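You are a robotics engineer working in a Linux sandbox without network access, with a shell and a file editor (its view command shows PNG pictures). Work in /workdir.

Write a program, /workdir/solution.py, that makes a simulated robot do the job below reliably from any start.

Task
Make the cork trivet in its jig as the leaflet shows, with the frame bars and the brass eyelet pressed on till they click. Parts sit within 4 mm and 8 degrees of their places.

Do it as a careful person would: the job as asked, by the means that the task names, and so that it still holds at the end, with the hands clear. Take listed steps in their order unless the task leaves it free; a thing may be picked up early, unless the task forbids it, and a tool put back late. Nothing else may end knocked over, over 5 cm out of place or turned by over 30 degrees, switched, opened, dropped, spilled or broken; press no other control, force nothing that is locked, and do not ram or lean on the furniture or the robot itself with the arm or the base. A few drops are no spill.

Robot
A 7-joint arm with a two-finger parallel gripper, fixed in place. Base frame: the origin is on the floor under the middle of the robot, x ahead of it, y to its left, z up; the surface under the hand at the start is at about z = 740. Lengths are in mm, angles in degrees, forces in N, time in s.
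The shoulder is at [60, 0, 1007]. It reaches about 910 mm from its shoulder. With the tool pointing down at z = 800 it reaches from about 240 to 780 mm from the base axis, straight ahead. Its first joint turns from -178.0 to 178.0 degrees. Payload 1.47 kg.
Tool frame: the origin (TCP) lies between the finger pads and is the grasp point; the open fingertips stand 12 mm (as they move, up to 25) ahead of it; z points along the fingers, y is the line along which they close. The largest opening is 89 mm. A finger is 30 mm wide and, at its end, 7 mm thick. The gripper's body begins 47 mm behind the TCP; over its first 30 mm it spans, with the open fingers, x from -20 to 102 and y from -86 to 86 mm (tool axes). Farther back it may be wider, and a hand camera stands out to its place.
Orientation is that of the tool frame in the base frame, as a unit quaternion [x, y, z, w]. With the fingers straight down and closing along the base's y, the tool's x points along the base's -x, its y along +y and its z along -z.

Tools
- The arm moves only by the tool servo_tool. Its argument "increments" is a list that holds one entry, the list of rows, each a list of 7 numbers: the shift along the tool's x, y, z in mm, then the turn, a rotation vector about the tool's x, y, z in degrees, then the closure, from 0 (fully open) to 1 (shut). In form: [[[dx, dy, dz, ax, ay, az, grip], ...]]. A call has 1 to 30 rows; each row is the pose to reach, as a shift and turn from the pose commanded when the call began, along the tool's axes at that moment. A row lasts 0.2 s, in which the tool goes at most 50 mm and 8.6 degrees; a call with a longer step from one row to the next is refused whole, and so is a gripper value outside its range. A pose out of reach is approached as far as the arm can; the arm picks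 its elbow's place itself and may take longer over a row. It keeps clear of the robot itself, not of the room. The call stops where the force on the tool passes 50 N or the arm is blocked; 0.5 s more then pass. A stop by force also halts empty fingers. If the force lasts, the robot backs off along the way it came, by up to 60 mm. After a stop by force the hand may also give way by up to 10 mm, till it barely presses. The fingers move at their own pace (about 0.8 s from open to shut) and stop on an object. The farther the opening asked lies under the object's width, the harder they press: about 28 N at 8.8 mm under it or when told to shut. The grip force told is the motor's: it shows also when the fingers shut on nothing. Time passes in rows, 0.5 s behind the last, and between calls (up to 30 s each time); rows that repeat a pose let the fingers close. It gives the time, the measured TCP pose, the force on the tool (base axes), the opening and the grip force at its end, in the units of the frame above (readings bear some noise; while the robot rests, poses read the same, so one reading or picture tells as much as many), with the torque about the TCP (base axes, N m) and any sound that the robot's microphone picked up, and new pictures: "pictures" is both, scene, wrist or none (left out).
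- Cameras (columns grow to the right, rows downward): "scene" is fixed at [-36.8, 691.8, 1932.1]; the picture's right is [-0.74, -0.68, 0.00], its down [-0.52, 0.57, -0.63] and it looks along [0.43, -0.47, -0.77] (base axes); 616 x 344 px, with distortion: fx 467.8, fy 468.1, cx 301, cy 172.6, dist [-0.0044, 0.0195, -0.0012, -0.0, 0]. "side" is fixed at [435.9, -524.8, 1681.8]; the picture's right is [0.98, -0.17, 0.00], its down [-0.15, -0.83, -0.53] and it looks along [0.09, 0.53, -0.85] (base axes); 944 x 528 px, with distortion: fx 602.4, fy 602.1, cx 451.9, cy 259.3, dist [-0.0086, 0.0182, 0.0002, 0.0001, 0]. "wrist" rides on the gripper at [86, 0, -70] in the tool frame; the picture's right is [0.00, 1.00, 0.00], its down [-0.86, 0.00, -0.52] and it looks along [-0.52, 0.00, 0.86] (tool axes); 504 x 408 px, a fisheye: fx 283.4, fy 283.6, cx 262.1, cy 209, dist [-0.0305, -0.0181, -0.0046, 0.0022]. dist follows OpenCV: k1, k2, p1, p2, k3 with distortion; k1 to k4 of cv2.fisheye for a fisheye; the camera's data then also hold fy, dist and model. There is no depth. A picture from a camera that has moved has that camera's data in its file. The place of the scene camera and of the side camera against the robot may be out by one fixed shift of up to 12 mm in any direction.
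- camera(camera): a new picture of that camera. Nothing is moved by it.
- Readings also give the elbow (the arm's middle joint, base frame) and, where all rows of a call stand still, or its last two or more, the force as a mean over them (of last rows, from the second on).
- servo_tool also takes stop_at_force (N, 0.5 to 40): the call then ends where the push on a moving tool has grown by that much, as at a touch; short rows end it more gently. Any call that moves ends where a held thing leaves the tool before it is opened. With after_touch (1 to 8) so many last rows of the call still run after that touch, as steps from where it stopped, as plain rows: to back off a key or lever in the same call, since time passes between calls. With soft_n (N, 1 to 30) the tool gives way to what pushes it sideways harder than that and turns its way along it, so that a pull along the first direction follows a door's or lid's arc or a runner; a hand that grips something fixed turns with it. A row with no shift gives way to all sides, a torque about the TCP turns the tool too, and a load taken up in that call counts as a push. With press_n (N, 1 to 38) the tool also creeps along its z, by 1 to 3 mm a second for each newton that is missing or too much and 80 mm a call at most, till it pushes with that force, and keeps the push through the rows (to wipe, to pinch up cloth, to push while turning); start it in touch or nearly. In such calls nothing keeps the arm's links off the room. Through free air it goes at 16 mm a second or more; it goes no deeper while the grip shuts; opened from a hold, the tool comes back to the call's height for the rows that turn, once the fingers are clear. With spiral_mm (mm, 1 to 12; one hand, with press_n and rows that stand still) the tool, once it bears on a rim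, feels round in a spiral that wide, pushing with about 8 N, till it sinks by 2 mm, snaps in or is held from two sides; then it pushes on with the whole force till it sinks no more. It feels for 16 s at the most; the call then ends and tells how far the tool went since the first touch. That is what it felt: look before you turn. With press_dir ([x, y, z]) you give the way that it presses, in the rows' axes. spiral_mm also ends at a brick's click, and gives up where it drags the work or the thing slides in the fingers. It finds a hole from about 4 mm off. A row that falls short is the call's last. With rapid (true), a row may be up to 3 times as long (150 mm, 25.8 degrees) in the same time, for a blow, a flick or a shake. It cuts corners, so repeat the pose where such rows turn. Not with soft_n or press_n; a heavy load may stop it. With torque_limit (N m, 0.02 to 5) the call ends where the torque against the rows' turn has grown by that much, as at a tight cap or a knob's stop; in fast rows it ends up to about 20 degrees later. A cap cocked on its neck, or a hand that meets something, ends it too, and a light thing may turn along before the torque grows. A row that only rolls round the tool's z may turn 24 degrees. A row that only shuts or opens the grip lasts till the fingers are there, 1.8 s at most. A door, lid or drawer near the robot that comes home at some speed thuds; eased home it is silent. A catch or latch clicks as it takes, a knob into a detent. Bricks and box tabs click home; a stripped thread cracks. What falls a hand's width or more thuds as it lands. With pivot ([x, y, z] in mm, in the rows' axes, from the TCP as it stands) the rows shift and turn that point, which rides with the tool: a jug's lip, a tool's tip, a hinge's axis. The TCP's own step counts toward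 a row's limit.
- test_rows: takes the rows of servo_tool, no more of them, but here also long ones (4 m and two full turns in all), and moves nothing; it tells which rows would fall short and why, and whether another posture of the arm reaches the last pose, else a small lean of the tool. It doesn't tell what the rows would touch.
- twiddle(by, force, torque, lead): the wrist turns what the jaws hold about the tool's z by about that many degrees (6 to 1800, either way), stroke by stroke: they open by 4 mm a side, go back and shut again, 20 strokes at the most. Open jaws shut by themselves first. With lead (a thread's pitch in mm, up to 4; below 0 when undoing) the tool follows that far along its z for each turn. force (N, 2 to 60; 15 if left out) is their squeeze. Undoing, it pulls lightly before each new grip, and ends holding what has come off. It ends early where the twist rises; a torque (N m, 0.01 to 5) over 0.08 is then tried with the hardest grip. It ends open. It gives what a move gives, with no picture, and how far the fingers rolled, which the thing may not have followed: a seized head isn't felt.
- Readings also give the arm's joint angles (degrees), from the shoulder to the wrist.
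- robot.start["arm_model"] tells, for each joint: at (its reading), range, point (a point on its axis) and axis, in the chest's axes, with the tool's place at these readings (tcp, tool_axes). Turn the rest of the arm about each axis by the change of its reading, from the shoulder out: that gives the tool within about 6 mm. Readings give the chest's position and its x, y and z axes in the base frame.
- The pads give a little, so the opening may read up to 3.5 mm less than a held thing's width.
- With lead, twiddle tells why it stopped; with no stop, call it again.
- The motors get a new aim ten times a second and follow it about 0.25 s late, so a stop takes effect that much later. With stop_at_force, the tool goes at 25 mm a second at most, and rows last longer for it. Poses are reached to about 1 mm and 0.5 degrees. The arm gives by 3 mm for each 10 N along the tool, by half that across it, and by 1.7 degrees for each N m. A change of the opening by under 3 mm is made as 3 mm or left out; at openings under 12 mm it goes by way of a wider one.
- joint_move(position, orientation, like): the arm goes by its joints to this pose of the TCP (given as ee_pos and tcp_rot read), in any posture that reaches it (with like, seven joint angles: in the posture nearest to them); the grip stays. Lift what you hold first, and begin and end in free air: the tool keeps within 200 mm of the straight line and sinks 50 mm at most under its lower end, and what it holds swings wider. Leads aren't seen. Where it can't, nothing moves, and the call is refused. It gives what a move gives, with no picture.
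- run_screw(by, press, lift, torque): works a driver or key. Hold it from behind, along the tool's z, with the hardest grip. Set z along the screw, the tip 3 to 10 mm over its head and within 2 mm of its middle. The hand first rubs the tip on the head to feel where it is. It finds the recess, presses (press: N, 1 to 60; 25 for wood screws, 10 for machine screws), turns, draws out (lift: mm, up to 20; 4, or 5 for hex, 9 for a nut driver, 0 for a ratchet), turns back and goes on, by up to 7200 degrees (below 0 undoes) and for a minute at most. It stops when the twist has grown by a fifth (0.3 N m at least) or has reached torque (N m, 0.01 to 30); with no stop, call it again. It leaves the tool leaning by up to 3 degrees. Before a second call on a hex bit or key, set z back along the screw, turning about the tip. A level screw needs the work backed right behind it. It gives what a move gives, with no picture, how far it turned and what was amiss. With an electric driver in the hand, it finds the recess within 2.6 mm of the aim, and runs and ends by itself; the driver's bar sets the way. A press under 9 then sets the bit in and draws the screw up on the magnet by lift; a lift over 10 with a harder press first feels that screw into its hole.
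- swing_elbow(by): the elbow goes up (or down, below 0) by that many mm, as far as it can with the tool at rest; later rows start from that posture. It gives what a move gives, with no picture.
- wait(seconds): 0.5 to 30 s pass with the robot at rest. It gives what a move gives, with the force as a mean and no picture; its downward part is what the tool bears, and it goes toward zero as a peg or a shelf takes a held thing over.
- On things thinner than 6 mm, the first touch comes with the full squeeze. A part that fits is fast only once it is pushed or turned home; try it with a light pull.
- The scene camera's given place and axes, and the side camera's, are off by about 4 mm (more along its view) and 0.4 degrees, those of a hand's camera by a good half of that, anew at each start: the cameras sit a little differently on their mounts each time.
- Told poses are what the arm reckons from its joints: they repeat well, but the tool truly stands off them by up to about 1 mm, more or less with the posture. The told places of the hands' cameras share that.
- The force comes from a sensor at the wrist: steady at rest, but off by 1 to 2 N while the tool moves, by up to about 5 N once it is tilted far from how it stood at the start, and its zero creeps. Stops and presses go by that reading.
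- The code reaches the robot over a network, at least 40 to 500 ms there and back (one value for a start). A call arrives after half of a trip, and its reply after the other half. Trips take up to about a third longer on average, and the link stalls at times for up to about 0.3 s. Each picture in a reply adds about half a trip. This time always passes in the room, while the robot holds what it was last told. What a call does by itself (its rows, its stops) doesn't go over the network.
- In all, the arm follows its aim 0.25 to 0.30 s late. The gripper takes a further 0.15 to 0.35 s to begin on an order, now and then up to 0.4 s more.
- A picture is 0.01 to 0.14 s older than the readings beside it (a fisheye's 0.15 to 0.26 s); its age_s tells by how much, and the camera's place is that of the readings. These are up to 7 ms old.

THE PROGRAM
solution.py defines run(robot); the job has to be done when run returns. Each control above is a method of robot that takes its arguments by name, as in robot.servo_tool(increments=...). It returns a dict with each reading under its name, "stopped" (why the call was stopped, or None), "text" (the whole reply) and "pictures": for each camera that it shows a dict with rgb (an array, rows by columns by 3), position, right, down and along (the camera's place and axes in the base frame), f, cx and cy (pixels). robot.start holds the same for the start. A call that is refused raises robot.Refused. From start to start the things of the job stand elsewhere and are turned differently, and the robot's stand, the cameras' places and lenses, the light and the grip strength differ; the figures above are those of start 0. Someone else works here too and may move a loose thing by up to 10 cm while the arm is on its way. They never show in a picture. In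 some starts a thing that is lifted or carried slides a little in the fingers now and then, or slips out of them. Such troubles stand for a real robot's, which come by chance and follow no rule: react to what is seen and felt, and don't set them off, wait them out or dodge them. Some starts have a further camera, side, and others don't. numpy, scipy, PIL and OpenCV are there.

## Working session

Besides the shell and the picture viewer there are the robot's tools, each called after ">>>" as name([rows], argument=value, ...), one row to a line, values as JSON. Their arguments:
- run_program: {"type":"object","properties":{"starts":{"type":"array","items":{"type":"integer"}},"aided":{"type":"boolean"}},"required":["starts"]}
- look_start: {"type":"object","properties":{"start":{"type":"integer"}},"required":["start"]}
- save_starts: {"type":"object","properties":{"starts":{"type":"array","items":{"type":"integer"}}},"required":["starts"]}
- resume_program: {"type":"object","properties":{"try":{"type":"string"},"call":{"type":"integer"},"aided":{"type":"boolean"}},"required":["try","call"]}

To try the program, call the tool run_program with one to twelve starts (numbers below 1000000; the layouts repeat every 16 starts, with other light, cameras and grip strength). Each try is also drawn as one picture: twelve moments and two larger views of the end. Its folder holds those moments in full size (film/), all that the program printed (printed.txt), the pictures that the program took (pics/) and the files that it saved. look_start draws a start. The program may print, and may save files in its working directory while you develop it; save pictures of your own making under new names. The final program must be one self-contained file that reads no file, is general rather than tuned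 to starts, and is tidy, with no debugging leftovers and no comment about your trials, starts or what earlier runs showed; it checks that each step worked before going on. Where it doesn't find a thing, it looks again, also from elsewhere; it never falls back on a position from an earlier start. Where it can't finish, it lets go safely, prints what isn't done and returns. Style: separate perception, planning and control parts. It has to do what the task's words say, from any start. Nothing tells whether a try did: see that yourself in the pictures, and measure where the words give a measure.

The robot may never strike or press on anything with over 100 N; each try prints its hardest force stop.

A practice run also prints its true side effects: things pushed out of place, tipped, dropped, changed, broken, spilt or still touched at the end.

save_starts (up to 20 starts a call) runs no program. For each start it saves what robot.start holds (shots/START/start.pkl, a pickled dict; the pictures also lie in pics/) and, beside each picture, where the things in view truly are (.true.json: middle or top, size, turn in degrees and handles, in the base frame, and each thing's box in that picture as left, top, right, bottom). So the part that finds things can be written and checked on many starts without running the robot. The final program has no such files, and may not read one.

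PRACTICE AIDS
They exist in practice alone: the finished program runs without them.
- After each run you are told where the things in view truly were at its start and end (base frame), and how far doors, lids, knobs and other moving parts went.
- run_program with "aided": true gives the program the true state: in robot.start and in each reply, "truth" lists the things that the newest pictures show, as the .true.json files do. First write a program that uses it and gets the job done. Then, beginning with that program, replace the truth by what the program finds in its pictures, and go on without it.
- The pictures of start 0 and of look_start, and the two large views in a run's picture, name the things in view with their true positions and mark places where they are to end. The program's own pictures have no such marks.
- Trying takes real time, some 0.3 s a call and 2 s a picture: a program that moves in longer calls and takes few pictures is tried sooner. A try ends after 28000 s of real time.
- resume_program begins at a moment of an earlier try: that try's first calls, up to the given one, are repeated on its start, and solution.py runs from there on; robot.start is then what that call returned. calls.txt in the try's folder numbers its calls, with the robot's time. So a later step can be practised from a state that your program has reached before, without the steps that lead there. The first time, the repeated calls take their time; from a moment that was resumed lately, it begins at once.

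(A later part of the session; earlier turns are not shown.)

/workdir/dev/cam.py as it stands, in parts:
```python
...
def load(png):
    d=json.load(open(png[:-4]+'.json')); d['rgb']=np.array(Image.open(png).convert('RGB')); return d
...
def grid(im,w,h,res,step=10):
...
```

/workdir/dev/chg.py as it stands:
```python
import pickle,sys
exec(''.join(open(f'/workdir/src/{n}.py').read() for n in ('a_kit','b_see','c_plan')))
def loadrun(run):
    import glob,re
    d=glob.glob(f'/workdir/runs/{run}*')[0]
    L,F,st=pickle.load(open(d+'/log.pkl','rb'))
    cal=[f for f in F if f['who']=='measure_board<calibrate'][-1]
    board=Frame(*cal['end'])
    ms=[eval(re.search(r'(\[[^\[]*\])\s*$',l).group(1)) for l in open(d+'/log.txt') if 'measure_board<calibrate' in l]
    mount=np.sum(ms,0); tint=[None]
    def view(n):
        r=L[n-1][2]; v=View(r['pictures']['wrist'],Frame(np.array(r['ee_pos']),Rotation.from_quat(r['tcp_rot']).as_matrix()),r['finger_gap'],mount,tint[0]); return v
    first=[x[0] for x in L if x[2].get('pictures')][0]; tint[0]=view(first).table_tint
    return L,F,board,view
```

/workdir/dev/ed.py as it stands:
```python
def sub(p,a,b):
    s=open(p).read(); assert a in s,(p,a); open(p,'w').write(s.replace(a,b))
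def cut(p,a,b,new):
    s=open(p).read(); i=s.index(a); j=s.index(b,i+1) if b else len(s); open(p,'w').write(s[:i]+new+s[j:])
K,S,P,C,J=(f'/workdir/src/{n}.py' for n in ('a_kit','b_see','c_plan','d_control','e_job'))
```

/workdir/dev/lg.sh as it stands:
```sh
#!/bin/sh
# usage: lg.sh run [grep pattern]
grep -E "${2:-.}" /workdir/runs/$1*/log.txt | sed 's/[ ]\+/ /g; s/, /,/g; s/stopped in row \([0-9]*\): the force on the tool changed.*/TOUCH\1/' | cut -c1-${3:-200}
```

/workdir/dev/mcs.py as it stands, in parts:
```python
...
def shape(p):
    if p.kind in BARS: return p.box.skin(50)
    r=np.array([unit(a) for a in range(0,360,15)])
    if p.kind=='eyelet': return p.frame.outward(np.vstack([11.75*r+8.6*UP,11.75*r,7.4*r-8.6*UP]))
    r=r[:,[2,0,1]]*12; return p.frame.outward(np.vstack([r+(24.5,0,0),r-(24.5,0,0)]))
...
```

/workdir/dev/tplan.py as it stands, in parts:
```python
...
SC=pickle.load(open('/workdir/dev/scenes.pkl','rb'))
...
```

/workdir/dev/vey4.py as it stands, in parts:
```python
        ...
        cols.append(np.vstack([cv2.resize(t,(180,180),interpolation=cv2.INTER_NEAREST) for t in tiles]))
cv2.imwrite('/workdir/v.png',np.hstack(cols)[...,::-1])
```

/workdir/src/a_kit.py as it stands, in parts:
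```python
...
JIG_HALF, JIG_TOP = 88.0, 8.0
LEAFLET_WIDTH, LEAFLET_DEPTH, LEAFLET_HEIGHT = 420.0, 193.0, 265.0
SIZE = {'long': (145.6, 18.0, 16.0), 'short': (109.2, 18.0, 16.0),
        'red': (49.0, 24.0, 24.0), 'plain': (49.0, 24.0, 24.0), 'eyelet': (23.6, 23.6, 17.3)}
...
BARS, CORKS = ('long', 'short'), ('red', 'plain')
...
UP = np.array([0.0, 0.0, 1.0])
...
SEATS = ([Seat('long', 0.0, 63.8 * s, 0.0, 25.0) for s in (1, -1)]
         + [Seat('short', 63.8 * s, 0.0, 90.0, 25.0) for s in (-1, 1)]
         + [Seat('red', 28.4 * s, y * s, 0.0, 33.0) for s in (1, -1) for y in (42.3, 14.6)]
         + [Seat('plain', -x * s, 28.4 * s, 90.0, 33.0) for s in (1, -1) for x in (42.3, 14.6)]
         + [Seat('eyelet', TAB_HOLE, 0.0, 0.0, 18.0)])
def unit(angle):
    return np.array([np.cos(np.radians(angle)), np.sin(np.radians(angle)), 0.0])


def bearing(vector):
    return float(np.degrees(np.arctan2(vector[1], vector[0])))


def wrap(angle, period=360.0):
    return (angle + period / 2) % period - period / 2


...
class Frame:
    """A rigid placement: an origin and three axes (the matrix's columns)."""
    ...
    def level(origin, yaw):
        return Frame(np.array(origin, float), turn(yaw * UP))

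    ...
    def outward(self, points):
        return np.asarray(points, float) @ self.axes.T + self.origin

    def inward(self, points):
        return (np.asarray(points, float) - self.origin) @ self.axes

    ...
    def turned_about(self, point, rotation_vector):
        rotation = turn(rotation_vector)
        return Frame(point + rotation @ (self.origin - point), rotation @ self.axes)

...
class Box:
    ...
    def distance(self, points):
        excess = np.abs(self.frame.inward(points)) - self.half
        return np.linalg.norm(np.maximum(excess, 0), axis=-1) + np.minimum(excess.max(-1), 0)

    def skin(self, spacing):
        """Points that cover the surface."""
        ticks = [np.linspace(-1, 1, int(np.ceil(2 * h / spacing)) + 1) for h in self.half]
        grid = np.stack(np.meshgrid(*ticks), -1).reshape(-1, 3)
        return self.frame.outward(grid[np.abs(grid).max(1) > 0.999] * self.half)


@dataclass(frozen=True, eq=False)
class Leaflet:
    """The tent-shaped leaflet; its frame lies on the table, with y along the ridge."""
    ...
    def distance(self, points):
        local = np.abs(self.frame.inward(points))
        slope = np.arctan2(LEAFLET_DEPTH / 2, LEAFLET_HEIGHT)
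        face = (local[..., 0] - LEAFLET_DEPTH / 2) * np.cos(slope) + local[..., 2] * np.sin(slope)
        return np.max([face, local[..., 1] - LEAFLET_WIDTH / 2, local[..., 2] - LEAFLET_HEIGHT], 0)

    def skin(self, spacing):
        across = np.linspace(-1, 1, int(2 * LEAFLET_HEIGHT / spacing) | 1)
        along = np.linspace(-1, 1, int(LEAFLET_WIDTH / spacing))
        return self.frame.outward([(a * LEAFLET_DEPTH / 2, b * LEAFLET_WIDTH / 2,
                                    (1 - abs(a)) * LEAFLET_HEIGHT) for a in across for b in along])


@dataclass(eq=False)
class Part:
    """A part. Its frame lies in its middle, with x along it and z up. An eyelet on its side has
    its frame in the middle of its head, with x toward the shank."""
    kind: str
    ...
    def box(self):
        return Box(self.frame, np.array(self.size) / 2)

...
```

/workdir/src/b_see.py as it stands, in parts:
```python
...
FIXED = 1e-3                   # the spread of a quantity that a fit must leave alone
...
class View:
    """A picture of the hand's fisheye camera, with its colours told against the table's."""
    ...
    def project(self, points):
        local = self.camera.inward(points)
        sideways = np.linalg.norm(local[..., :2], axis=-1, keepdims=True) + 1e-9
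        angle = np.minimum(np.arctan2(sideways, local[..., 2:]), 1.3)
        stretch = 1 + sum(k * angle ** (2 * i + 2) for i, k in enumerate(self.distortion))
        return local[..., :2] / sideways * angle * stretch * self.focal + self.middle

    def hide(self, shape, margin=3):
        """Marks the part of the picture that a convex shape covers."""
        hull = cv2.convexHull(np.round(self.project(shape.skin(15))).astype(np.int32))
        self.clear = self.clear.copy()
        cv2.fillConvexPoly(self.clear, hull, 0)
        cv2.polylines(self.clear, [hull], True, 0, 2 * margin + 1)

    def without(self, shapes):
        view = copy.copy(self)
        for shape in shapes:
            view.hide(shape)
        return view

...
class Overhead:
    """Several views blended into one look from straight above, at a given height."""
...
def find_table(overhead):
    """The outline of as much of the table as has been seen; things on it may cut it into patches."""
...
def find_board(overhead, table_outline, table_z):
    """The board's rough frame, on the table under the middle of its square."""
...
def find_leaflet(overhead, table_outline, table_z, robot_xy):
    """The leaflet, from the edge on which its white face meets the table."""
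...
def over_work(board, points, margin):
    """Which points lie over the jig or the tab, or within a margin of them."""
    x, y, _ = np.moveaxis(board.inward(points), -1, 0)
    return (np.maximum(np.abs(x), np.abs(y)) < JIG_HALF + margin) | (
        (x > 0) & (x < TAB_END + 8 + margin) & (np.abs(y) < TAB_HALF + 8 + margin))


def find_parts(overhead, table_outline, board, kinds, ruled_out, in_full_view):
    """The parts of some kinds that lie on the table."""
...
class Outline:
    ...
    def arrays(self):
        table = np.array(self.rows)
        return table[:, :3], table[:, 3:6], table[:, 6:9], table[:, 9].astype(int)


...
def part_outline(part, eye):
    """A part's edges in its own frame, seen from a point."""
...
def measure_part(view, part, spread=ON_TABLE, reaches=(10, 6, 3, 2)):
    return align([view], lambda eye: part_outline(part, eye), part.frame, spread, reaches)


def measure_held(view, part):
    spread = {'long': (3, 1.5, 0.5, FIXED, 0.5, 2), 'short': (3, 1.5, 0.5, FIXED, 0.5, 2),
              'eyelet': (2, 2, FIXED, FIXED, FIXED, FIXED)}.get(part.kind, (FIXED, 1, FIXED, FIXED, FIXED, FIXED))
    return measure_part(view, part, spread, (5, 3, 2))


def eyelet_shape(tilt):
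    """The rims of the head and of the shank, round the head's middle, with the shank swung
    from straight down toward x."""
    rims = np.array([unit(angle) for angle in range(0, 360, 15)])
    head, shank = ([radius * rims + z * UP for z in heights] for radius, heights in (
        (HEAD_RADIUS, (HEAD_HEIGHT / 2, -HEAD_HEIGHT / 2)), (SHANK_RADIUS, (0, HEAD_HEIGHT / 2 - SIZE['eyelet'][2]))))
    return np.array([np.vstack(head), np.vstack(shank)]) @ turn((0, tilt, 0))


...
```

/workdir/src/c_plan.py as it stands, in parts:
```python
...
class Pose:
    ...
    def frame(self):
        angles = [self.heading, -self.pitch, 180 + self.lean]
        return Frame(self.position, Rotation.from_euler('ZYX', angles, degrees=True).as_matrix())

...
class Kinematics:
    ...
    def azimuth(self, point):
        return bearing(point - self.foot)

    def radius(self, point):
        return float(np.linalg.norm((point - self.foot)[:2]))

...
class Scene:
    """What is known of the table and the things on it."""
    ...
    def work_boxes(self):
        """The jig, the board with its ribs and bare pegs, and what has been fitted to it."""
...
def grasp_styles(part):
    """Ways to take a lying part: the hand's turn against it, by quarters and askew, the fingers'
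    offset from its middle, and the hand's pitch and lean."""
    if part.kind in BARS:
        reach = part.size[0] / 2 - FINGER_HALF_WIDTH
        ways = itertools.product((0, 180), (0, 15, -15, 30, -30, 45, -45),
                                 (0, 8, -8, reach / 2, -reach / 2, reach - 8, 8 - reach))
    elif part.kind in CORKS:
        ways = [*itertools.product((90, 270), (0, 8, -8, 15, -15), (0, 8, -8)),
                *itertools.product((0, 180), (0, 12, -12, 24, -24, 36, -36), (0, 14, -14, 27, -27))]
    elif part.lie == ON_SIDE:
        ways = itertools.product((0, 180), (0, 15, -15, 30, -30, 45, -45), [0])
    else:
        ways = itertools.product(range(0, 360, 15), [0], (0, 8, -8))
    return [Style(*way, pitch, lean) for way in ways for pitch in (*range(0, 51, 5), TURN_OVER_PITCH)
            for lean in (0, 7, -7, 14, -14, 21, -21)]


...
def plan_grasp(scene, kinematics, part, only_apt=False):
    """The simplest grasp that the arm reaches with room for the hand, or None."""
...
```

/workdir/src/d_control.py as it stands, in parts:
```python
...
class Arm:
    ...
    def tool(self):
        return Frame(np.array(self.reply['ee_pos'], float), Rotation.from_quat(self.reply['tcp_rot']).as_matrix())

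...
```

```bash
cd /workdir && ls runs/*/log.pkl | tr '\n' ' '; cat dev/scenes.py; cat dev/mc.py | head -40
```

```text
runs/003_start2/log.pkl runs/004_start2/log.pkl runs/005_start2/log.pkl runs/006_start16/log.pkl runs/006_start19/log.pkl runs/006_start20/log.pkl runs/006_start22/log.pkl runs/006_start24/log.pkl runs/006_start25/log.pkl runs/006_start28/log.pkl runs/006_start29/log.pkl runs/007_start2/log.pkl runs/008_start2/log.pkl runs/009_start2/log.pkl runs/010_start32/log.pkl runs/010_start33/log.pkl runs/010_start35/log.pkl runs/010_start36/log.pkl runs/010_start37/log.pkl runs/010_start38/log.pkl runs/010_start39/log.pkl runs/010_start40/log.pkl runs/011_start39/log.pkl runs/012_start41/log.pkl runs/013_start45/log.pkl runs/014_start44/log.pkl runs/014_start45/log.pkl runs/014_start46/log.pkl runs/014_start47/log.pkl runs/018_start44/log.pkl runs/018_start45/log.pkl runs/018_start46/log.pkl # replays logged runs up to the end of prepare() and stores the scenes
import pickle,sys,glob,os,re
out=pickle.load(open('dev/scenes.pkl','rb')) if os.path.exists('dev/scenes.pkl') else {}
for d in sys.argv[1:]:
    src=open(d+'/solution.py').read().split('# ---- development logging')[0]
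    G={'__name__':'__main__'}; exec(src,G)
    LOG,FITS,start=pickle.load(open(d+'/log.pkl','rb'))
    class R:
        def __init__(s): s.start=start; s.i=0
        def __getattr__(s,n):
            def f(**k): s.i+=1; return LOG[s.i-1][2]
            return f
    job=G['Job'](R()); job.prepare(); S=job.scene
    n=int(re.search(r'start(\d+)',d).group(1))
    fr=lambda f:(*f.origin.tolist(),f.yaw)
    out[n%16]=dict(z=S.table_z,outline=S.table_outline,board=fr(S.board),leaflet=fr(S.leaflet.frame),parts=[(p.kind,fr(p.frame)) for p in S.parts],start={k:v for k,v in start.items() if k!='pictures'})
    print(n%16,len(S.parts),[round(v) for v in fr(S.board)],[round(v) for v in fr(S.leaflet.frame)])
pickle.dump(out,open('dev/scenes.pkl','wb'))
exec(open('/workdir/dev/tplan.py').read().split("if __name__")[0])
rng=np.random.default_rng(int(sys.argv[1])); n=0; bad=[]; T=[]; nset=0
while n<int(sys.argv[2]):
    s=rng.choice(sorted(SC)); S,K=load(s); p=S.parts[rng.integers(len(S.parts))]
    a=K.azimuth(S.board.origin)+rng.uniform(-45,45); r=rng.uniform(600,870)
    p.frame=Frame.level(K.polar(a,r,S.table_z+SIZE[p.kind][2]/2),rng.uniform(0,180))
    sk=p.box.skin(6)
    if S.leaflet.distance(sk).min()<15 or S.room(sk,p)<6 or S.leaflet.frame.inward(p.frame.origin)[0]>0: continue
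    n+=1; t0=time.time(); g=plan_grasp(S,K,p); T.append(time.time()-t0)
    if g is None:
        L=S.leaflet.frame.inward(p.frame.origin)
        bad.append((int(s),p.kind,round(r),'rel',round(wrap(p.frame.yaw-a,180)),'leaf',round(S.leaflet.distance(sk).min()),L[:2].round().tolist(),'near',round(min(b.distance(sk).min() for b in [q.box for q in S.parts if q is not p]+S.work_boxes()))))
for b in sorted(bad,key=lambda b:b[1:3]): print(*b)
print(len(bad),'of',n,'time mean/max',np.mean(T),max(T))
```

```bash
cd /workdir && python3 dev/scenes.py runs/014_start4? && cat > dev/tsurvey.py <<'EOF'
# replays the first survey of logged runs through the current perception
exec(open('/workdir/dev/chg.py').read())
import os,re,glob
DB='/workdir/dev/surveys.pkl'
db=pickle.load(open(DB,'rb')) if os.path.exists(DB) else {}
for d in sys.argv[1:]:
    run=os.path.basename(d.rstrip('/'))
    L,F,board,view=loadrun(run+'/../'+run)
    ns=[n for n,tag,r in L if r.get('pictures') and 'look_down' in tag and n<[m for m,t,_ in L if 'calibrate' in t][0]][-5:]
    txt=open(d+'/log.txt').read()
    ms=[eval(re.search(r'(\[[^\[]*\])\s*$',l).group(1)) for l in txt.split('\n') if 'measure_board<calibrate' in l]
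    old=eval(re.findall(r'PARTS (.*)',txt.split('look_closely')[0])[-1])
    db[int(run.split('start')[1])]=([(L[n-1][2]['pictures']['wrist'],L[n-1][2]['ee_pos'],L[n-1][2]['tcp_rot']) for n in ns],np.sum(ms,0),board.origin,board.axes,old)
pickle.dump(db,open(DB,'wb'))
for s,(P_,mount,o_,a_,old) in sorted(db.items()):
    S=Scene(); S.board=Frame(o_,a_); S.table_z=o_[2]; tint=None; views=[]
    for p,e,q in P_:
        views.append(View(p,Frame(np.array(e),Rotation.from_quat(q).as_matrix()),89,mount,tint)); tint=views[0].table_tint
    foot=np.array([60,0,0.]); mid=foot+560*unit(bearing(o_-foot))
    o=Overhead(views,mid,620,o_[2]); T=find_table(o); leaf=find_leaflet(o,T,o_[2],foot[:2])
    b=find_board(Overhead(views,mid,620,o_[2]+9),T,o_[2])
    o=Overhead([v.without(S.work_boxes()[1:]+[leaf]*(leaf is not None)) for v in views],mid,620,o_[2]+11)
    got=find_parts(o,T,S.board,set(SIZE),[],True)
    red={k:[] for k in SIZE}
    for g in got: red[g.kind]+=list(o.tone[g.box.distance(o.points)<-1][:,0])
    err=[min([np.hypot(g.frame.origin[0]-x,g.frame.origin[1]-y) for g in got if g.kind==k],default=999) for k,x,y,_ in old]
    print(s,len(got),len(old),'err',round(max(err),1),'leaf',leaf is not None,'board',b is not None,'red 2/50%',np.percentile(red['red'],[2,50]).round(2),'bar 50/98%',np.percentile(red['long']+red['short'],[50,98]).round(2),'plain',np.percentile(red['plain'],98).round(2),'eye',np.percentile(red['eyelet'] or [0],98).round(2))
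EOF
sed -i "s#d=glob.glob(f'/workdir/runs/{run}\*')\[0\]#d=sorted(glob.glob(f'/workdir/runs/{run}*'))[0]#" dev/chg.py; python3 dev/tsurvey.py runs/010_* runs/009_start2 runs/012_start41 runs/014_*
```

```text
12 13 [624, 242, 740, -85] [911, 224, 740, 5]
13 13 [660, -73, 740, -94] [864, -49, 740, -2]
14 13 [624, -94, 740, -101] [894, -247, 740, -11]
15 13 [663, 114, 740, -86] [958, 170, 740, 2]
2 13 13 err 2.2 leaf True board True red 2/50% [0.53 0.85] bar 50/98% [0.39 0.5 ] plain 0.41 eye 0.52
32 13 13 err 2.1 leaf True board True red 2/50% [0.56 0.85] bar 50/98% [0.41 0.49] plain 0.42 eye 0.39
33 13 13 err 2.3 leaf True board True red 2/50% [0.58 0.86] bar 50/98% [0.41 0.46] plain 0.42 eye 0.36
35 13 13 err 3.7 leaf True board True red 2/50% [0.52 0.84] bar 50/98% [0.41 0.45] plain 0.42 eye 0.34
36 13 13 err 2.1 leaf True board True red 2/50% [0.43 0.84] bar 50/98% [0.39 0.45] plain 0.41 eye 0.37
37 13 13 err 3.0 leaf True board True red 2/50% [0.46 0.87] bar 50/98% [0.46 0.55] plain 0.44 eye 0.42
38 13 13 err 2.3 leaf True board True red 2/50% [0.52 0.85] bar 50/98% [0.42 0.48] plain 0.4 eye 0.4
39 13 13 err 2.8 leaf True board True red 2/50% [0.55 0.84] bar 50/98% [0.4  0.49] plain 0.42 eye 0.42
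40 13 13 err 2.9 leaf True board True red 2/50% [0.59 0.84] bar 50/98% [0.38 0.44] plain 0.4 eye 0.38
41 13 13 err 3.0 leaf True board True red 2/50% [0.53 0.84] bar 50/98% [0.44 0.49] plain 0.41 eye 0.36
44 13 13 err 3.3 leaf True board True red 2/50% [0.57 0.84] bar 50/98% [0.44 0.49] plain 0.43 eye 0.39
45 13 13 err 2.9 leaf True board True red 2/50% [0.58 0.86] bar 50/98% [0.4  0.49] plain 0.4 eye 0.37
46 12 13 err 67.9 leaf True board True red 2/50% [0.56 0.85] bar 50/98% [0.41 0.48] plain 0.42 eye 0.41
47 13 13 err 2.8 leaf True board True red 2/50% [0.51 0.85] bar 50/98% [0.41 0.48] plain 0.41 eye 0.39
```

```bash
cd /workdir && grep PARTS runs/014_start46/log.txt | awk '{print gsub(/\(/,"(")}'; grep PARTS runs/014_start46/log.txt | head -1 | sed 's/, /,/g'; python3 - <<'EOF'
s=open('/workdir/dev/tsurvey.py').read().replace("sorted(db.items())","[(46,db[46])]")
import sys; sys.argv=['x']
exec(s)
print([(p.kind,*p.frame.origin[:2].round().tolist()) for p in got])
im=np.dstack([o.warm*255,o.green*120,over_work(S.board,o.points,-3)*120]).astype(np.uint8)
cv2.imwrite('/workdir/v.png',cv2.resize(im[110:480,160:460],None,fx=2,fy=2,interpolation=0)[...,::-1])
EOF
python3 dev/mc.py 1 200
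```

```text
12
13
1
      PARTS [('long',682,68,120),('short',800,86,88),('long',520,78,16),('short',716,186,160),('plain',644,-448,56),('plain',590,-326,100),('red',678,-318,80),('plain',556,-410,92),('plain',526,-290,88),('red',416,-202,120),('red',426,-326,60),('eyelet',504,-106,45)]
46 12 13 err 67.9 leaf True board True red 2/50% [0.56 0.85] bar 50/98% [0.41 0.48] plain 0.42 eye 0.41
[('red', 678.0, -318.0), ('red', 416.0, -202.0), ('red', 424.0, -324.0), ('long', 682.0, 68.0), ('short', 800.0, 86.0), ('long', 520.0, 78.0), ('short', 716.0, 186.0), ('plain', 644.0, -448.0), ('plain', 590.0, -326.0), ('plain', 556.0, -410.0), ('plain', 526.0, -290.0), ('eyelet', 504.0, -106.0)]
0 of 200 time mean/max 0.05414413213729859 0.39830493927001953
```

View /workdir/v.png

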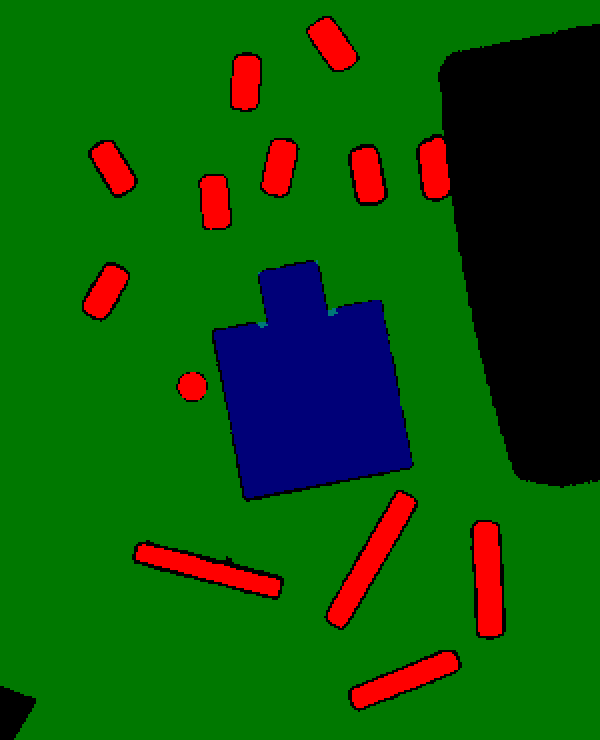

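```bash
cd /workdir && cat > /tmp/e.py <<'EOF'
exec(open('/workdir/dev/ed.py').read())
cut(K,'''    def skin(self, spacing):
        across''','''

@dataclass(eq=False)
class Part''','''    def pieces(self):
        """The corners of narrow slices, from above the blank strip at its foot."""
        foot = LEAFLET_DEPTH / 2 * (1 - LEAFLET_BLANK / LEAFLET_HEIGHT)
        profile = (-foot, LEAFLET_BLANK), (0, LEAFLET_HEIGHT), (foot, LEAFLET_BLANK)
        cuts = np.linspace(-0.5, 0.5, 9) * LEAFLET_WIDTH
        return [self.frame.outward([(x, y, z) for x, z in np.linspace(profile[:-1], profile[1:], 6).reshape(-1, 2)
                                    for y in ends]) for ends in zip(cuts, cuts[1:])]
''')
sub(K,"LEAFLET_WIDTH, LEAFLET_DEPTH, LEAFLET_HEIGHT = 420.0, 193.0, 265.0","LEAFLET_WIDTH, LEAFLET_DEPTH, LEAFLET_HEIGHT, LEAFLET_BLANK = 420.0, 193.0, 265.0, 22.0")
sub(K,'''        return self.frame.outward(grid[np.abs(grid).max(1) > 0.999] * self.half)
''','''        return self.frame.outward(grid[np.abs(grid).max(1) > 0.999] * self.half)

    def pieces(self):
        return [self.skin(15)]
''')
cut(S,'    def hide','    def without','''    def hide(self, shape, margin=3):
        """Marks the part of the picture that a shape covers."""
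        self.clear = self.clear.copy()
        for piece in shape.pieces():
            hull = cv2.convexHull(np.round(self.project(piece)).astype(np.int32))
            cv2.fillConvexPoly(self.clear, hull, 0)
            cv2.polylines(self.clear, [hull], True, 0, 2 * margin + 1)

''')
sub(P,"(0, 8, -8, 15, -15), (0, 8, -8))","(0, 8, -8, 15, -15), (0, 8, -8, 15, -15))")
EOF
python3 /tmp/e.py && python3 dev/tsurvey.py | cut -c1-40 | tr '\n' ';'; cat > dev/mc2.py <<'EOF'
# a part rolls or slides until it touches something
exec(open('/workdir/dev/tplan.py').read().split("if __name__")[0])
rng=np.random.default_rng(int(sys.argv[1])); n=0; bad=[]; T=[]
while n<int(sys.argv[2]):
    s=rng.choice(sorted(SC)); S,K=load(s); k=rng.integers(13); S.filled=SEATS[:k]
    for seat in S.filled: S.parts.remove(min([q for q in S.parts if q.kind==seat.kind],key=lambda q:np.linalg.norm(q.frame.origin-S.board.origin)))
    p=[q for q in S.parts if q.kind==SEATS[k].kind][0]
    c=S.board.outward([rng.uniform(-250,300),rng.uniform(-150,200),SIZE[p.kind][2]/2]); d=rng.uniform(0,360)
    yaw=d+90 if rng.random()<.5 else S.board.yaw+90*round((d+90-S.board.yaw)/90)
    def gaps():
        sk=p.box.skin(4) if p.kind in BARS else p.frame.outward([(x,12*np.cos(a),12*np.sin(a)) for x in np.linspace(-24.5,24.5,12) for a in np.arange(0,6.28,.3)]) if p.kind in CORKS else p.frame.outward([11.7*unit(a)+z*UP for a in range(0,360,15) for z in (0,8)])
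        return S.leaflet.distance(sk).min(),min([q.box.distance(sk).min() for q in S.parts if q is not p],default=99),min(b.distance(sk).min() for b in S.work_boxes())
    p.frame=Frame.level(c,yaw)
    if min(gaps())<1: continue
    for i in range(40):
        g=min(gaps())
        if g<.6: break
        c=c+min(g,20)*unit(d); p.frame=Frame.level(c,yaw)
    else: continue
    n+=1; t0=time.time(); g=[plan_grasp(S,K,q) for q in S.parts if q.kind==p.kind and np.linalg.norm(q.frame.origin-c)<80]; T.append(time.time()-t0)
    if not any(g): bad.append((int(s),p.kind,round(K.radius(c)),'rel',round(wrap(p.frame.yaw-K.azimuth(c),180)),'gaps',np.round(gaps()).tolist(),'board',S.board.inward(c)[:2].round().tolist(),round(wrap(yaw-S.board.yaw,180)),'leaf',S.leaflet.frame.inward(c)[:2].round().tolist()))
for b in sorted(bad,key=lambda b:b[1:3]): print(*b)
print(len(bad),'of',n,'time mean/max',np.mean(T),max(T))
EOF
python3 dev/mc2.py 0 200
```

```text
2 13 13 err 2.2 leaf True board True red;32 13 13 err 2.1 leaf True board True re;33 13 13 err 2.3 leaf True board True re;35 13 13 err 3.7 leaf True board True re;36 13 13 err 2.1 leaf True board True re;37 13 13 err 3.0 leaf True board True re;38 13 13 err 2.3 leaf True board True re;39 13 13 err 2.8 leaf True board True re;40 13 13 err 2.9 leaf True board True re;41 13 13 err 3.0 leaf True board True re;44 13 13 err 3.3 leaf True board True re;45 13 13 err 2.9 leaf True board True re;46 13 13 err 3.2 leaf True board True re;47 13 13 err 2.8 leaf True board True re;3 eyelet 766 rel -35 gaps [0.0, 99.0, 67.0] board [35.0, 166.0] 58 leaf [-105.0, -140.0]
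9 long 782 rel 82 gaps [0.0, 35.0, 46.0] board [118.0, 141.0] -4 leaf [-111.0, -158.0]
15 long 849 rel 72 gaps [0.0, 210.0, 105.0] board [-198.0, 196.0] 0 leaf [-108.0, 161.0]
7 short 712 rel 86 gaps [0.0, 114.0, 48.0] board [-17.0, 145.0] 0 leaf [-107.0, 143.0]
12 short 720 rel 71 gaps [77.0, 174.0, 0.0] board [-43.0, 97.0] 0 leaf [-187.0, 84.0]
5 of 200 time mean/max 0.27121655106544496 5.209794044494629
```

```bash
cd /workdir && for r in 010_start33 011_start33 010_start39 011_start39 014_start46 014_start47; do echo $r; sh dev/lg.sh $r 'measure_held' | awk '{printf "%s%s%s%s ", substr($3,1,1),$5,($3=="long"||$3=="short")?$6:"",$8}'; echo; done; cat > dev/slide.py <<'EOF'
exec(open('/workdir/dev/chg.py').read())
import glob
for d in sys.argv[1:]:
    L,F,st=pickle.load(open(d+'/log.pkl','rb')); ref=None; out=[]
    for n,tag,r in L:
        if not r.get('truth'): continue
        T=Frame(np.array(r['ee_pos']),Rotation.from_quat(r['tcp_rot']).as_matrix())
        t=min(r['truth'],key=lambda t:np.linalg.norm(T.inward(t['centre'])-(0,0,25))+99*('board' in t['name'])); c=T.inward(t['centre'])
        if tag.startswith('shut<grip'): ref=(c,t.get('tilt'),t['yaw']-T.yaw)
        elif 'open_to' in tag: ref=None
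        elif ref is not None and np.abs(c-ref[0]).max()>1.8:
            out.append((n,tag[:22],t['name'][:6],(c-ref[0]).round(1).tolist(),t.get('tilt'),ref[1])); ref=(c,*ref[1:])
    print(d,*out,sep='\n  ')
EOF
python3 dev/slide.py runs/018_start4? runs/010_start3[39]
```

```text
010_start33

011_start33
l[-0.47,0.09,0.08][-0.0,0.12,-0.21]0.82 l[-0.04,-0.36,0.81][-0.0,-0.02,-0.17]0.88 s[-0.02,0.05,-0.18][0.0,-0.42,-0.37]0.84 s[-0.75,0.18,-1.43][-0.0,-0.09,-0.06]0.69 r[0.0,0.14,0.0]0.61 r[0.0,-0.08,-0.0]0.58 r[0.0,0.29,0.0]0.86 r[0.0,0.53,0.0]0.5 p[0.0,-0.97,0.0]0.74 p[-0.0,0.46,0.0]0.39 p[0.0,-0.47,0.0]0.91 p[-0.0,0.23,0.0]0.69 e[0.18,0.65,0.0]0.56 
010_start39
l[0.45,-0.23,1.12][0.0,-0.32,-0.04]0.89 l[0.37,-0.26,0.92][0.0,-0.27,-0.09]0.88 s[0.16,-0.01,0.15][-0.0,-0.39,-0.18]0.76 s[0.23,0.07,0.26][0.0,-0.13,-0.05]0.67 r[-0.0,0.91,0.0]0.29 r[-0.0,0.18,0.0]0.75 r[-0.0,0.44,0.0]1.0 r[0.0,0.16,0.0]1.0 p[0.0,0.24,0.0]0.78 p[0.0,0.02,0.0]0.64 p[0.0,0.48,0.0]0.75 
011_start39
l[0.06,0.03,0.53][0.0,-0.37,-0.13]0.87 l[0.1,-0.24,0.56][-0.0,-0.16,-0.0]0.91 s[-0.15,-0.15,0.23][0.0,0.1,-0.07]0.73 s[0.42,0.07,0.12][0.0,0.25,-0.12]0.67 r[0.0,0.35,0.0]0.33 r[-0.0,-0.12,0.0]0.44 r[-0.0,0.13,0.0]0.97 r[0.0,0.37,0.0]0.75 p[-0.0,0.64,0.0]0.61 p[-0.0,-0.81,0.0]0.57 p[0.0,0.31,-0.0]0.56 p[-0.0,0.55,0.0]0.42 e[0.39,0.19,0.0]0.62 
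014_start46
l[-1.07,0.34,0.69][-0.0,0.71,-0.04]0.85 l[0.8,0.41,0.06][0.0,-0.08,-0.1]0.86 s[0.08,0.29,0.12][-0.0,0.02,-0.25]0.78 s[0.03,-0.2,0.14][-0.0,-0.01,-0.2]0.68 r[0.0,0.35,0.0]0.42 r[0.0,0.6,0.0]0.47 r[0.0,0.7,0.0]0.94 r[-0.0,0.51,0.0]0.36 p[0.0,-0.07,0.0]0.66 p[0.0,0.13,-0.0]0.58 p[0.0,-0.11,-0.0]0.74 p[0.0,0.76,0.0]0.64 e[-0.5,1.07,0.0]0.45 
014_start47
l[0.2,-0.11,0.65][-0.0,0.24,-0.07]0.86 l[0.02,0.03,0.59][-0.0,0.05,-0.09]0.85 s[0.16,-0.38,0.17][0.0,0.07,-0.05]0.74 s[-0.14,-0.15,0.21][0.0,0.05,-0.09]0.67 r[0.0,1.14,0.0]0.36 r[0.0,0.35,0.0]0.58 r[0.0,-0.13,0.0]1.0 r[0.0,1.37,0.0]0.44 p[0.0,0.15,0.0]0.56 p[0.0,-1.19,0.0]0.51 p[0.0,0.23,0.0]0.75 p[0.0,-0.0,-0.0]0.53 e[-0.49,-0.17,-0.0]0.62 
runs/018_start44
  (408, 'travel<set_down<take', 'brass ', [-2.0, 0.6, -0.5], 58, 58)
runs/018_start45
runs/018_start46
runs/010_start33
runs/010_start39
```

```bash
cd /workdir && cat > dev/theld.py <<'EOF'
exec(open('/workdir/dev/chg.py').read())
import os,time
DB='/workdir/dev/held.pkl'
if not os.path.exists(DB):
    db=[]
    for run in ('014_start44','014_start45','014_start46','014_start47','011_start39','010_start36'):
        L,F,board,view=loadrun(run)
        first=[x[0] for x in L if x[2].get('pictures')][0]; tint=view(first).table_tint
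        for f in F:
            if f['who']=='measure_part<measure_held':
                r=L[f['n']-1][2]; db.append((f['kind'],r['pictures']['wrist'],r['ee_pos'],r['tcp_rot'],r['finger_gap'],f['cam'],tint,f['start'],f['end']))
    pickle.dump(db,open(DB,'wb'))
db=pickle.load(open(DB,'rb')); rng=np.random.default_rng(0); R=collections.defaultdict(list); t0=time.time()
for kind,p,e,q,g,cam,tint,st,en in db:
    T=Frame(np.array(e),Rotation.from_quat(q).as_matrix()); v=View(p,T,g,np.zeros(6),tint); v.camera=Frame(*cam); st,en=Frame(*st),Frame(*en)
    for name,(dx,dz,a) in dict(none=(0,0,0),x3=(3,0,0),x6=(6,0,0),z3=(0,3,0),a5=(0,0,5),all=(3,2,4)).items():
        s=rng.choice([-1,1],2)
        f=Frame(st.origin+s[0]*dx*T.axes[:,0]+dz*UP,st.axes).turned_about(st.origin,(s[1]*a*T.axes[:,1])*(kind in BARS))
        fit=measure_held(v,Part(kind,f)); d=fit.frame.origin-en.origin
        R[kind if kind=='eyelet' else 'bar' if kind in BARS else 'cork',name].append((np.hypot(*d[:2]),abs(d[2]),fit.support))
for k in sorted(R): a=np.array(R[k]); print(k,'xy 50/90/max',np.percentile(a[:,0],[50,90,100]).round(1),'z',np.percentile(a[:,1],[50,100]).round(1),'sup',np.percentile(a[:,2],[0,50]).round(2))
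print(time.time()-t0)
EOF
python3 dev/theld.py
```

```text
('bar', 'a5') xy 50/90/max [0.1 0.2 0.9] z [0.  1.5] sup [0.54 0.76]
('bar', 'all') xy 50/90/max [1.3 4.1 6.4] z [1.5 3.3] sup [0.38 0.63]
('bar', 'none') xy 50/90/max [0.1 0.1 0.2] z [0.  0.1] sup [0.54 0.78]
('bar', 'x3') xy 50/90/max [0.1 4.6 8.2] z [0.1 7.2] sup [0.4  0.68]
('bar', 'x6') xy 50/90/max [3.8 7.2 8. ] z [1.3 6.4] sup [0.24 0.56]
('bar', 'z3') xy 50/90/max [0.1 0.3 0.5] z [0.1 0.6] sup [0.54 0.76]
('cork', 'a5') xy 50/90/max [0.  0.  0.1] z [0. 0.] sup [0.17 0.56]
('cork', 'all') xy 50/90/max [1.7 3.7 6.2] z [2. 2.] sup [0.   0.39]
('cork', 'none') xy 50/90/max [0.  0.  0.1] z [0. 0.] sup [0.17 0.56]
('cork', 'x3') xy 50/90/max [0.  3.9 7.9] z [0. 0.] sup [0.   0.54]
('cork', 'x6') xy 50/90/max [8.1 9.8 9.9] z [0.  0.1] sup [0.  0.2]
('cork', 'z3') xy 50/90/max [2.2 2.5 3.1] z [3. 3.] sup [0.21 0.49]
('eyelet', 'a5') xy 50/90/max [0.7 1.3 1.4] z [0. 0.] sup [0.59 0.61]
('eyelet', 'all') xy 50/90/max [2.  2.6 2.8] z [2. 2.] sup [0.17 0.58]
('eyelet', 'none') xy 50/90/max [0.7 1.3 1.4] z [0. 0.] sup [0.59 0.61]
('eyelet', 'x3') xy 50/90/max [0.8 1.3 1.4] z [0. 0.] sup [0.58 0.62]
('eyelet', 'x6') xy 50/90/max [1.3 5.9 6.1] z [0. 0.] sup [0.17 0.58]
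('eyelet', 'z3') xy 50/90/max [3.  3.5 3.7] z [3. 3.] sup [0.5  0.61]
5.632543325424194
```

```bash
cd /workdir && cat > /tmp/e.py <<'EOF'
exec(open('/workdir/dev/ed.py').read())
cut(S,'def measure_held','def eyelet_shape','''def measure_held(view, part):
    """A part in the fingers, which may have slid across them."""
    if part.kind in CORKS:
        return measure_part(view, part, (FIXED, 1, FIXED, FIXED, FIXED, FIXED), (5, 3, 2))
    spread = (3, 1.5, 0.5, FIXED, 0.5, 2) if part.kind in BARS else (2, 2, FIXED, FIXED, FIXED, FIXED)
    guesses = [Frame(part.frame.origin + slide * view.tool.axes[:, 0], part.frame.axes) for slide in (0, 3, -3, 6, -6)]
    expected, *slid = (measure_part(view, Part(part.kind, frame), spread, (5, 3, 2)) for frame in guesses)
    best = max(slid, key=lambda fit: fit.support)
    return best if best.support > expected.support + 0.08 else expected


''')
EOF
python3 /tmp/e.py && python3 dev/theld.py | grep -v cork
```

```text
('bar', 'a5') xy 50/90/max [0.1 0.2 0.2] z [0.  0.2] sup [0.54 0.77]
('bar', 'all') xy 50/90/max [0.2 1.6 1.8] z [0.2 3.1] sup [0.49 0.73]
('bar', 'none') xy 50/90/max [0.1 0.1 0.2] z [0.  0.1] sup [0.54 0.78]
('bar', 'x3') xy 50/90/max [0.1 0.1 0.2] z [0.  0.1] sup [0.54 0.79]
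('bar', 'x6') xy 50/90/max [0.1 0.1 0.2] z [0.  0.1] sup [0.54 0.79]
('bar', 'z3') xy 50/90/max [0.1 0.3 0.5] z [0.1 0.6] sup [0.54 0.76]
('eyelet', 'a5') xy 50/90/max [0.7 1.3 1.4] z [0. 0.] sup [0.59 0.65]
('eyelet', 'all') xy 50/90/max [2.  2.6 2.8] z [2. 2.] sup [0.56 0.64]
('eyelet', 'none') xy 50/90/max [0.7 1.3 1.4] z [0. 0.] sup [0.59 0.65]
('eyelet', 'x3') xy 50/90/max [0.8 1.3 1.4] z [0. 0.] sup [0.58 0.62]
('eyelet', 'x6') xy 50/90/max [0.8 1.3 1.4] z [0. 0.] sup [0.56 0.65]
('eyelet', 'z3') xy 50/90/max [3.  3.5 3.7] z [3. 3.] sup [0.5  0.61]
17.190212726593018
```

```bash
cd /workdir && cat > /tmp/t.py <<'EOF'
exec(open('/workdir/dev/chg.py').read())
db=pickle.load(open('/workdir/dev/held.pkl','rb')); tiles=[]
for kind,p,e,q,g,cam,tint,st,en in db:
    if kind!='eyelet': continue
    T=Frame(np.array(e),Rotation.from_quat(q).as_matrix()); v=View(p,T,g,np.zeros(6),tint); v.camera=Frame(*cam); st,en=Frame(*st),Frame(*en)
    fit=measure_held(v,Part(kind,st))
    print('old',((en.origin-st.origin)@T.axes).round(2),'new',((fit.frame.origin-st.origin)@T.axes).round(2),round(fit.support,2))
    c=v.project(st.origin).round().astype(int); w=np.s_[c[1]-45:c[1]+55,c[0]-40:c[0]+40]
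    col=[]
    for im in (np.asarray(p['rgb'],np.uint8)[w],np.dstack([np.clip(v.layers[1][w]*150,0,255).astype(np.uint8)]*3)):
        im=cv2.resize(im,None,fx=4,fy=4,interpolation=cv2.INTER_CUBIC).copy()
        pts=part_outline(Part(kind,st),None).arrays()[0]
        for f,colr in ((en,(255,0,0)),(fit.frame,(0,255,255))):
            for x in (v.project(f.outward(pts))-(c-(40,45))+.5)*4: cv2.circle(im,tuple(x.astype(int).tolist()),1,colr,-1)
        col.append(im)
    tiles.append(np.vstack(col))
cv2.imwrite('/workdir/v.png',np.hstack(tiles)[...,::-1])
EOF
python3 /tmp/t.py; for r in 014_start44 014_start45 014_start46 014_start47 011_start39 010_start36; do grep -c rub_to runs/$r/log.txt; done
```

```text
old [ 0.24  1.22 -0.  ] new [0.22 1.18 0.  ] 0.69
old [-0.69 -0.75  0.  ] new [-0.81  0.66 -0.  ] 0.61
old [-1.18 -0.11  0.  ] new [-0.38  0.65  0.  ] 0.59
old [-0.34  0.39  0.  ] new [-0.53  0.85 -0.  ] 0.72
old [ 0.42 -0.08 -0.  ] new [ 0.41 -0.02 -0.  ] 0.76
old [-0.51  0.16 -0.  ] new [-1.02  0.93  0.  ] 0.6
3
0
1
0
1
0
```

View /workdir/v.png

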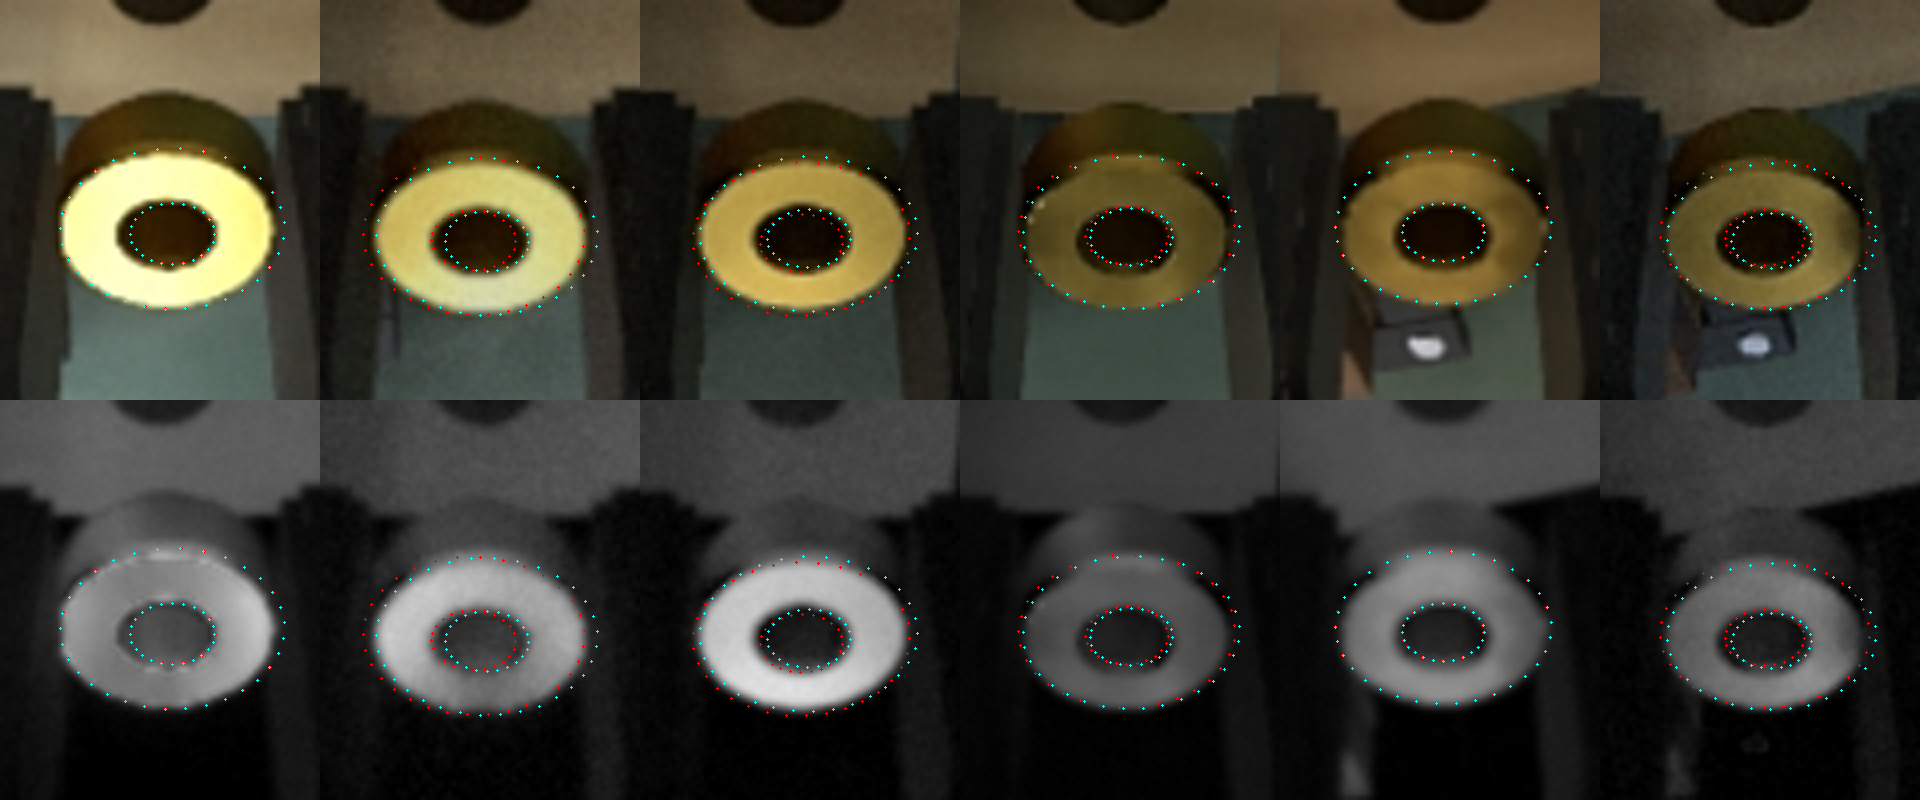

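```bash
cd /workdir && cat > /tmp/t.py <<'EOF'
exec(open('/workdir/dev/chg.py').read())
held=[];lying=[]
for run in ('014_start44','014_start45','014_start46','014_start47','011_start39','010_start36','010_start32','010_start37','010_start40','009_start2'):
    L,F,board,view=loadrun(run)
    for f in F:
        if f['kind']=='eyelet' and f['who'].startswith('measure_part'):
            (held if 'held' in f['who'] else lying).append((view(f['n']),Frame(*f['start'])))
print(len(held),len(lying))
for HEAD_RADIUS,BORE_RADIUS in ((11.75,4.45),(11.5,4.7),(11.3,4.9),(11.2,5.0),(11.1,5.0),(11.1,5.15),(11.0,5.15),(10.9,5.15),(11.0,5.3),(11.3,5.15)):
    H=[(measure_held(v,Part('eyelet',st)),v,st) for v,st in held]
    print(HEAD_RADIUS,BORE_RADIUS,'held',np.percentile([f.support for f,_,_ in H],[0,50]).round(2),'sd',np.std([(f.frame.origin-st.origin)@v.tool.axes for f,v,st in H],0).round(2),np.mean([(f.frame.origin-st.origin)@v.tool.axes for f,v,st in H],0).round(2),'lying',np.percentile([measure_part(v,Part('eyelet',st)).support for v,st in lying],[0,50]).round(2))
EOF
python3 /tmp/t.py; grep -B2 -A2 rub_to runs/014_start44/log.txt | sed 's/[ ]\+/ /g; s/, /,/g; s/J \[[^]]*\]//' | cut -c1-150
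```

```text
10 11
11.75 4.45 held [0.54 0.58] sd [0.49 0.56 0.  ] [-0.03  0.05  0.  ] lying [0.84 0.93]
11.5 4.7 held [0.52 0.68] sd [0.46 0.41 0.  ] [-0.42  0.05  0.  ] lying [0.88 0.98]
11.3 4.9 held [0.7  0.94] sd [0.51 0.23 0.  ] [-0.56  0.16  0.  ] lying [0.62 0.88]
11.2 5.0 held [0.86 0.95] sd [0.51 0.23 0.  ] [-0.62  0.14 -0.  ] lying [0.55 0.82]
11.1 5.0 held [0.86 0.96] sd [0.51 0.24 0.  ] [-0.63  0.14  0.  ] lying [0.55 0.82]
11.1 5.15 held [0.86 0.96] sd [0.51 0.23 0.  ] [-0.66  0.12 -0.  ] lying [0.48 0.79]
11.0 5.15 held [0.86 0.95] sd [0.5  0.23 0.  ] [-0.67  0.12 -0.  ] lying [0.46 0.71]
10.9 5.15 held [0.86 0.95] sd [0.5  0.23 0.  ] [-0.68  0.11  0.  ] lying [0.45 0.7 ]
11.0 5.3 held [0.88 0.96] sd [0.5  0.22 0.  ] [-0.68  0.12  0.  ] lying [0.45 0.64]
11.3 5.15 held [0.86 0.95] sd [0.51 0.23 0.  ] [-0.66  0.12 -0.  ] lying [0.54 0.84]
 76 t 188.0 insert<fill<next_step [619.9,305.3,801.2] [4.4,0.1,-0.0] F [-0.3,0.0,-0.1] g 17.9  
 77 t 190.0 feel_down<insert<fill [620.2,305.6,796.4] [4.2,0.3,-0.2] F [-0.2,0.1,0.5] g 17.9  stopped in row 7: the force on the tool changed by as mu
 78 t 191.1 rub_to<insert<fill [621.3,305.8,796.6] [4.6,0.3,-0.0] F [-1.2,-1.1,3.9] g 17.9  
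 79 t 192.6 feel_down<insert<fill [621.1,306.0,796.4] [4.5,0.5,-0.0] F [-0.6,-0.3,0.7] g 17.9  stopped in row 4: the force on the tool changed by as m
 80 t 193.7 rub_to<insert<fill [620.2,305.4,796.0] [4.4,0.7,-0.1] F [1.3,0.3,3.2] g 17.9  
 81 t 195.2 feel_down<insert<fill [619.3,305.0,795.2] [4.4,0.3,-0.4] F [0.0,0.0,-0.1] g 17.9  stopped in row 4: the force on the tool changed by as mu
 82 t 196.3 rub_to<insert<fill [619.4,304.5,793.6] [4.4,0.3,-0.2] F [0.0,1.8,0.5] g 17.9  
 83 t 197.8 feel_down<insert<fill [619.4,304.5,787.8] [4.5,0.3,-0.1] F [0.0,3.0,0.9] g 17.9  
 84 t 199.2 open_to<insert<fill [619.3,303.6,786.8] [4.5,0.2,-0.2] F [-0.2,0.1,0.3] g 26.9  
```

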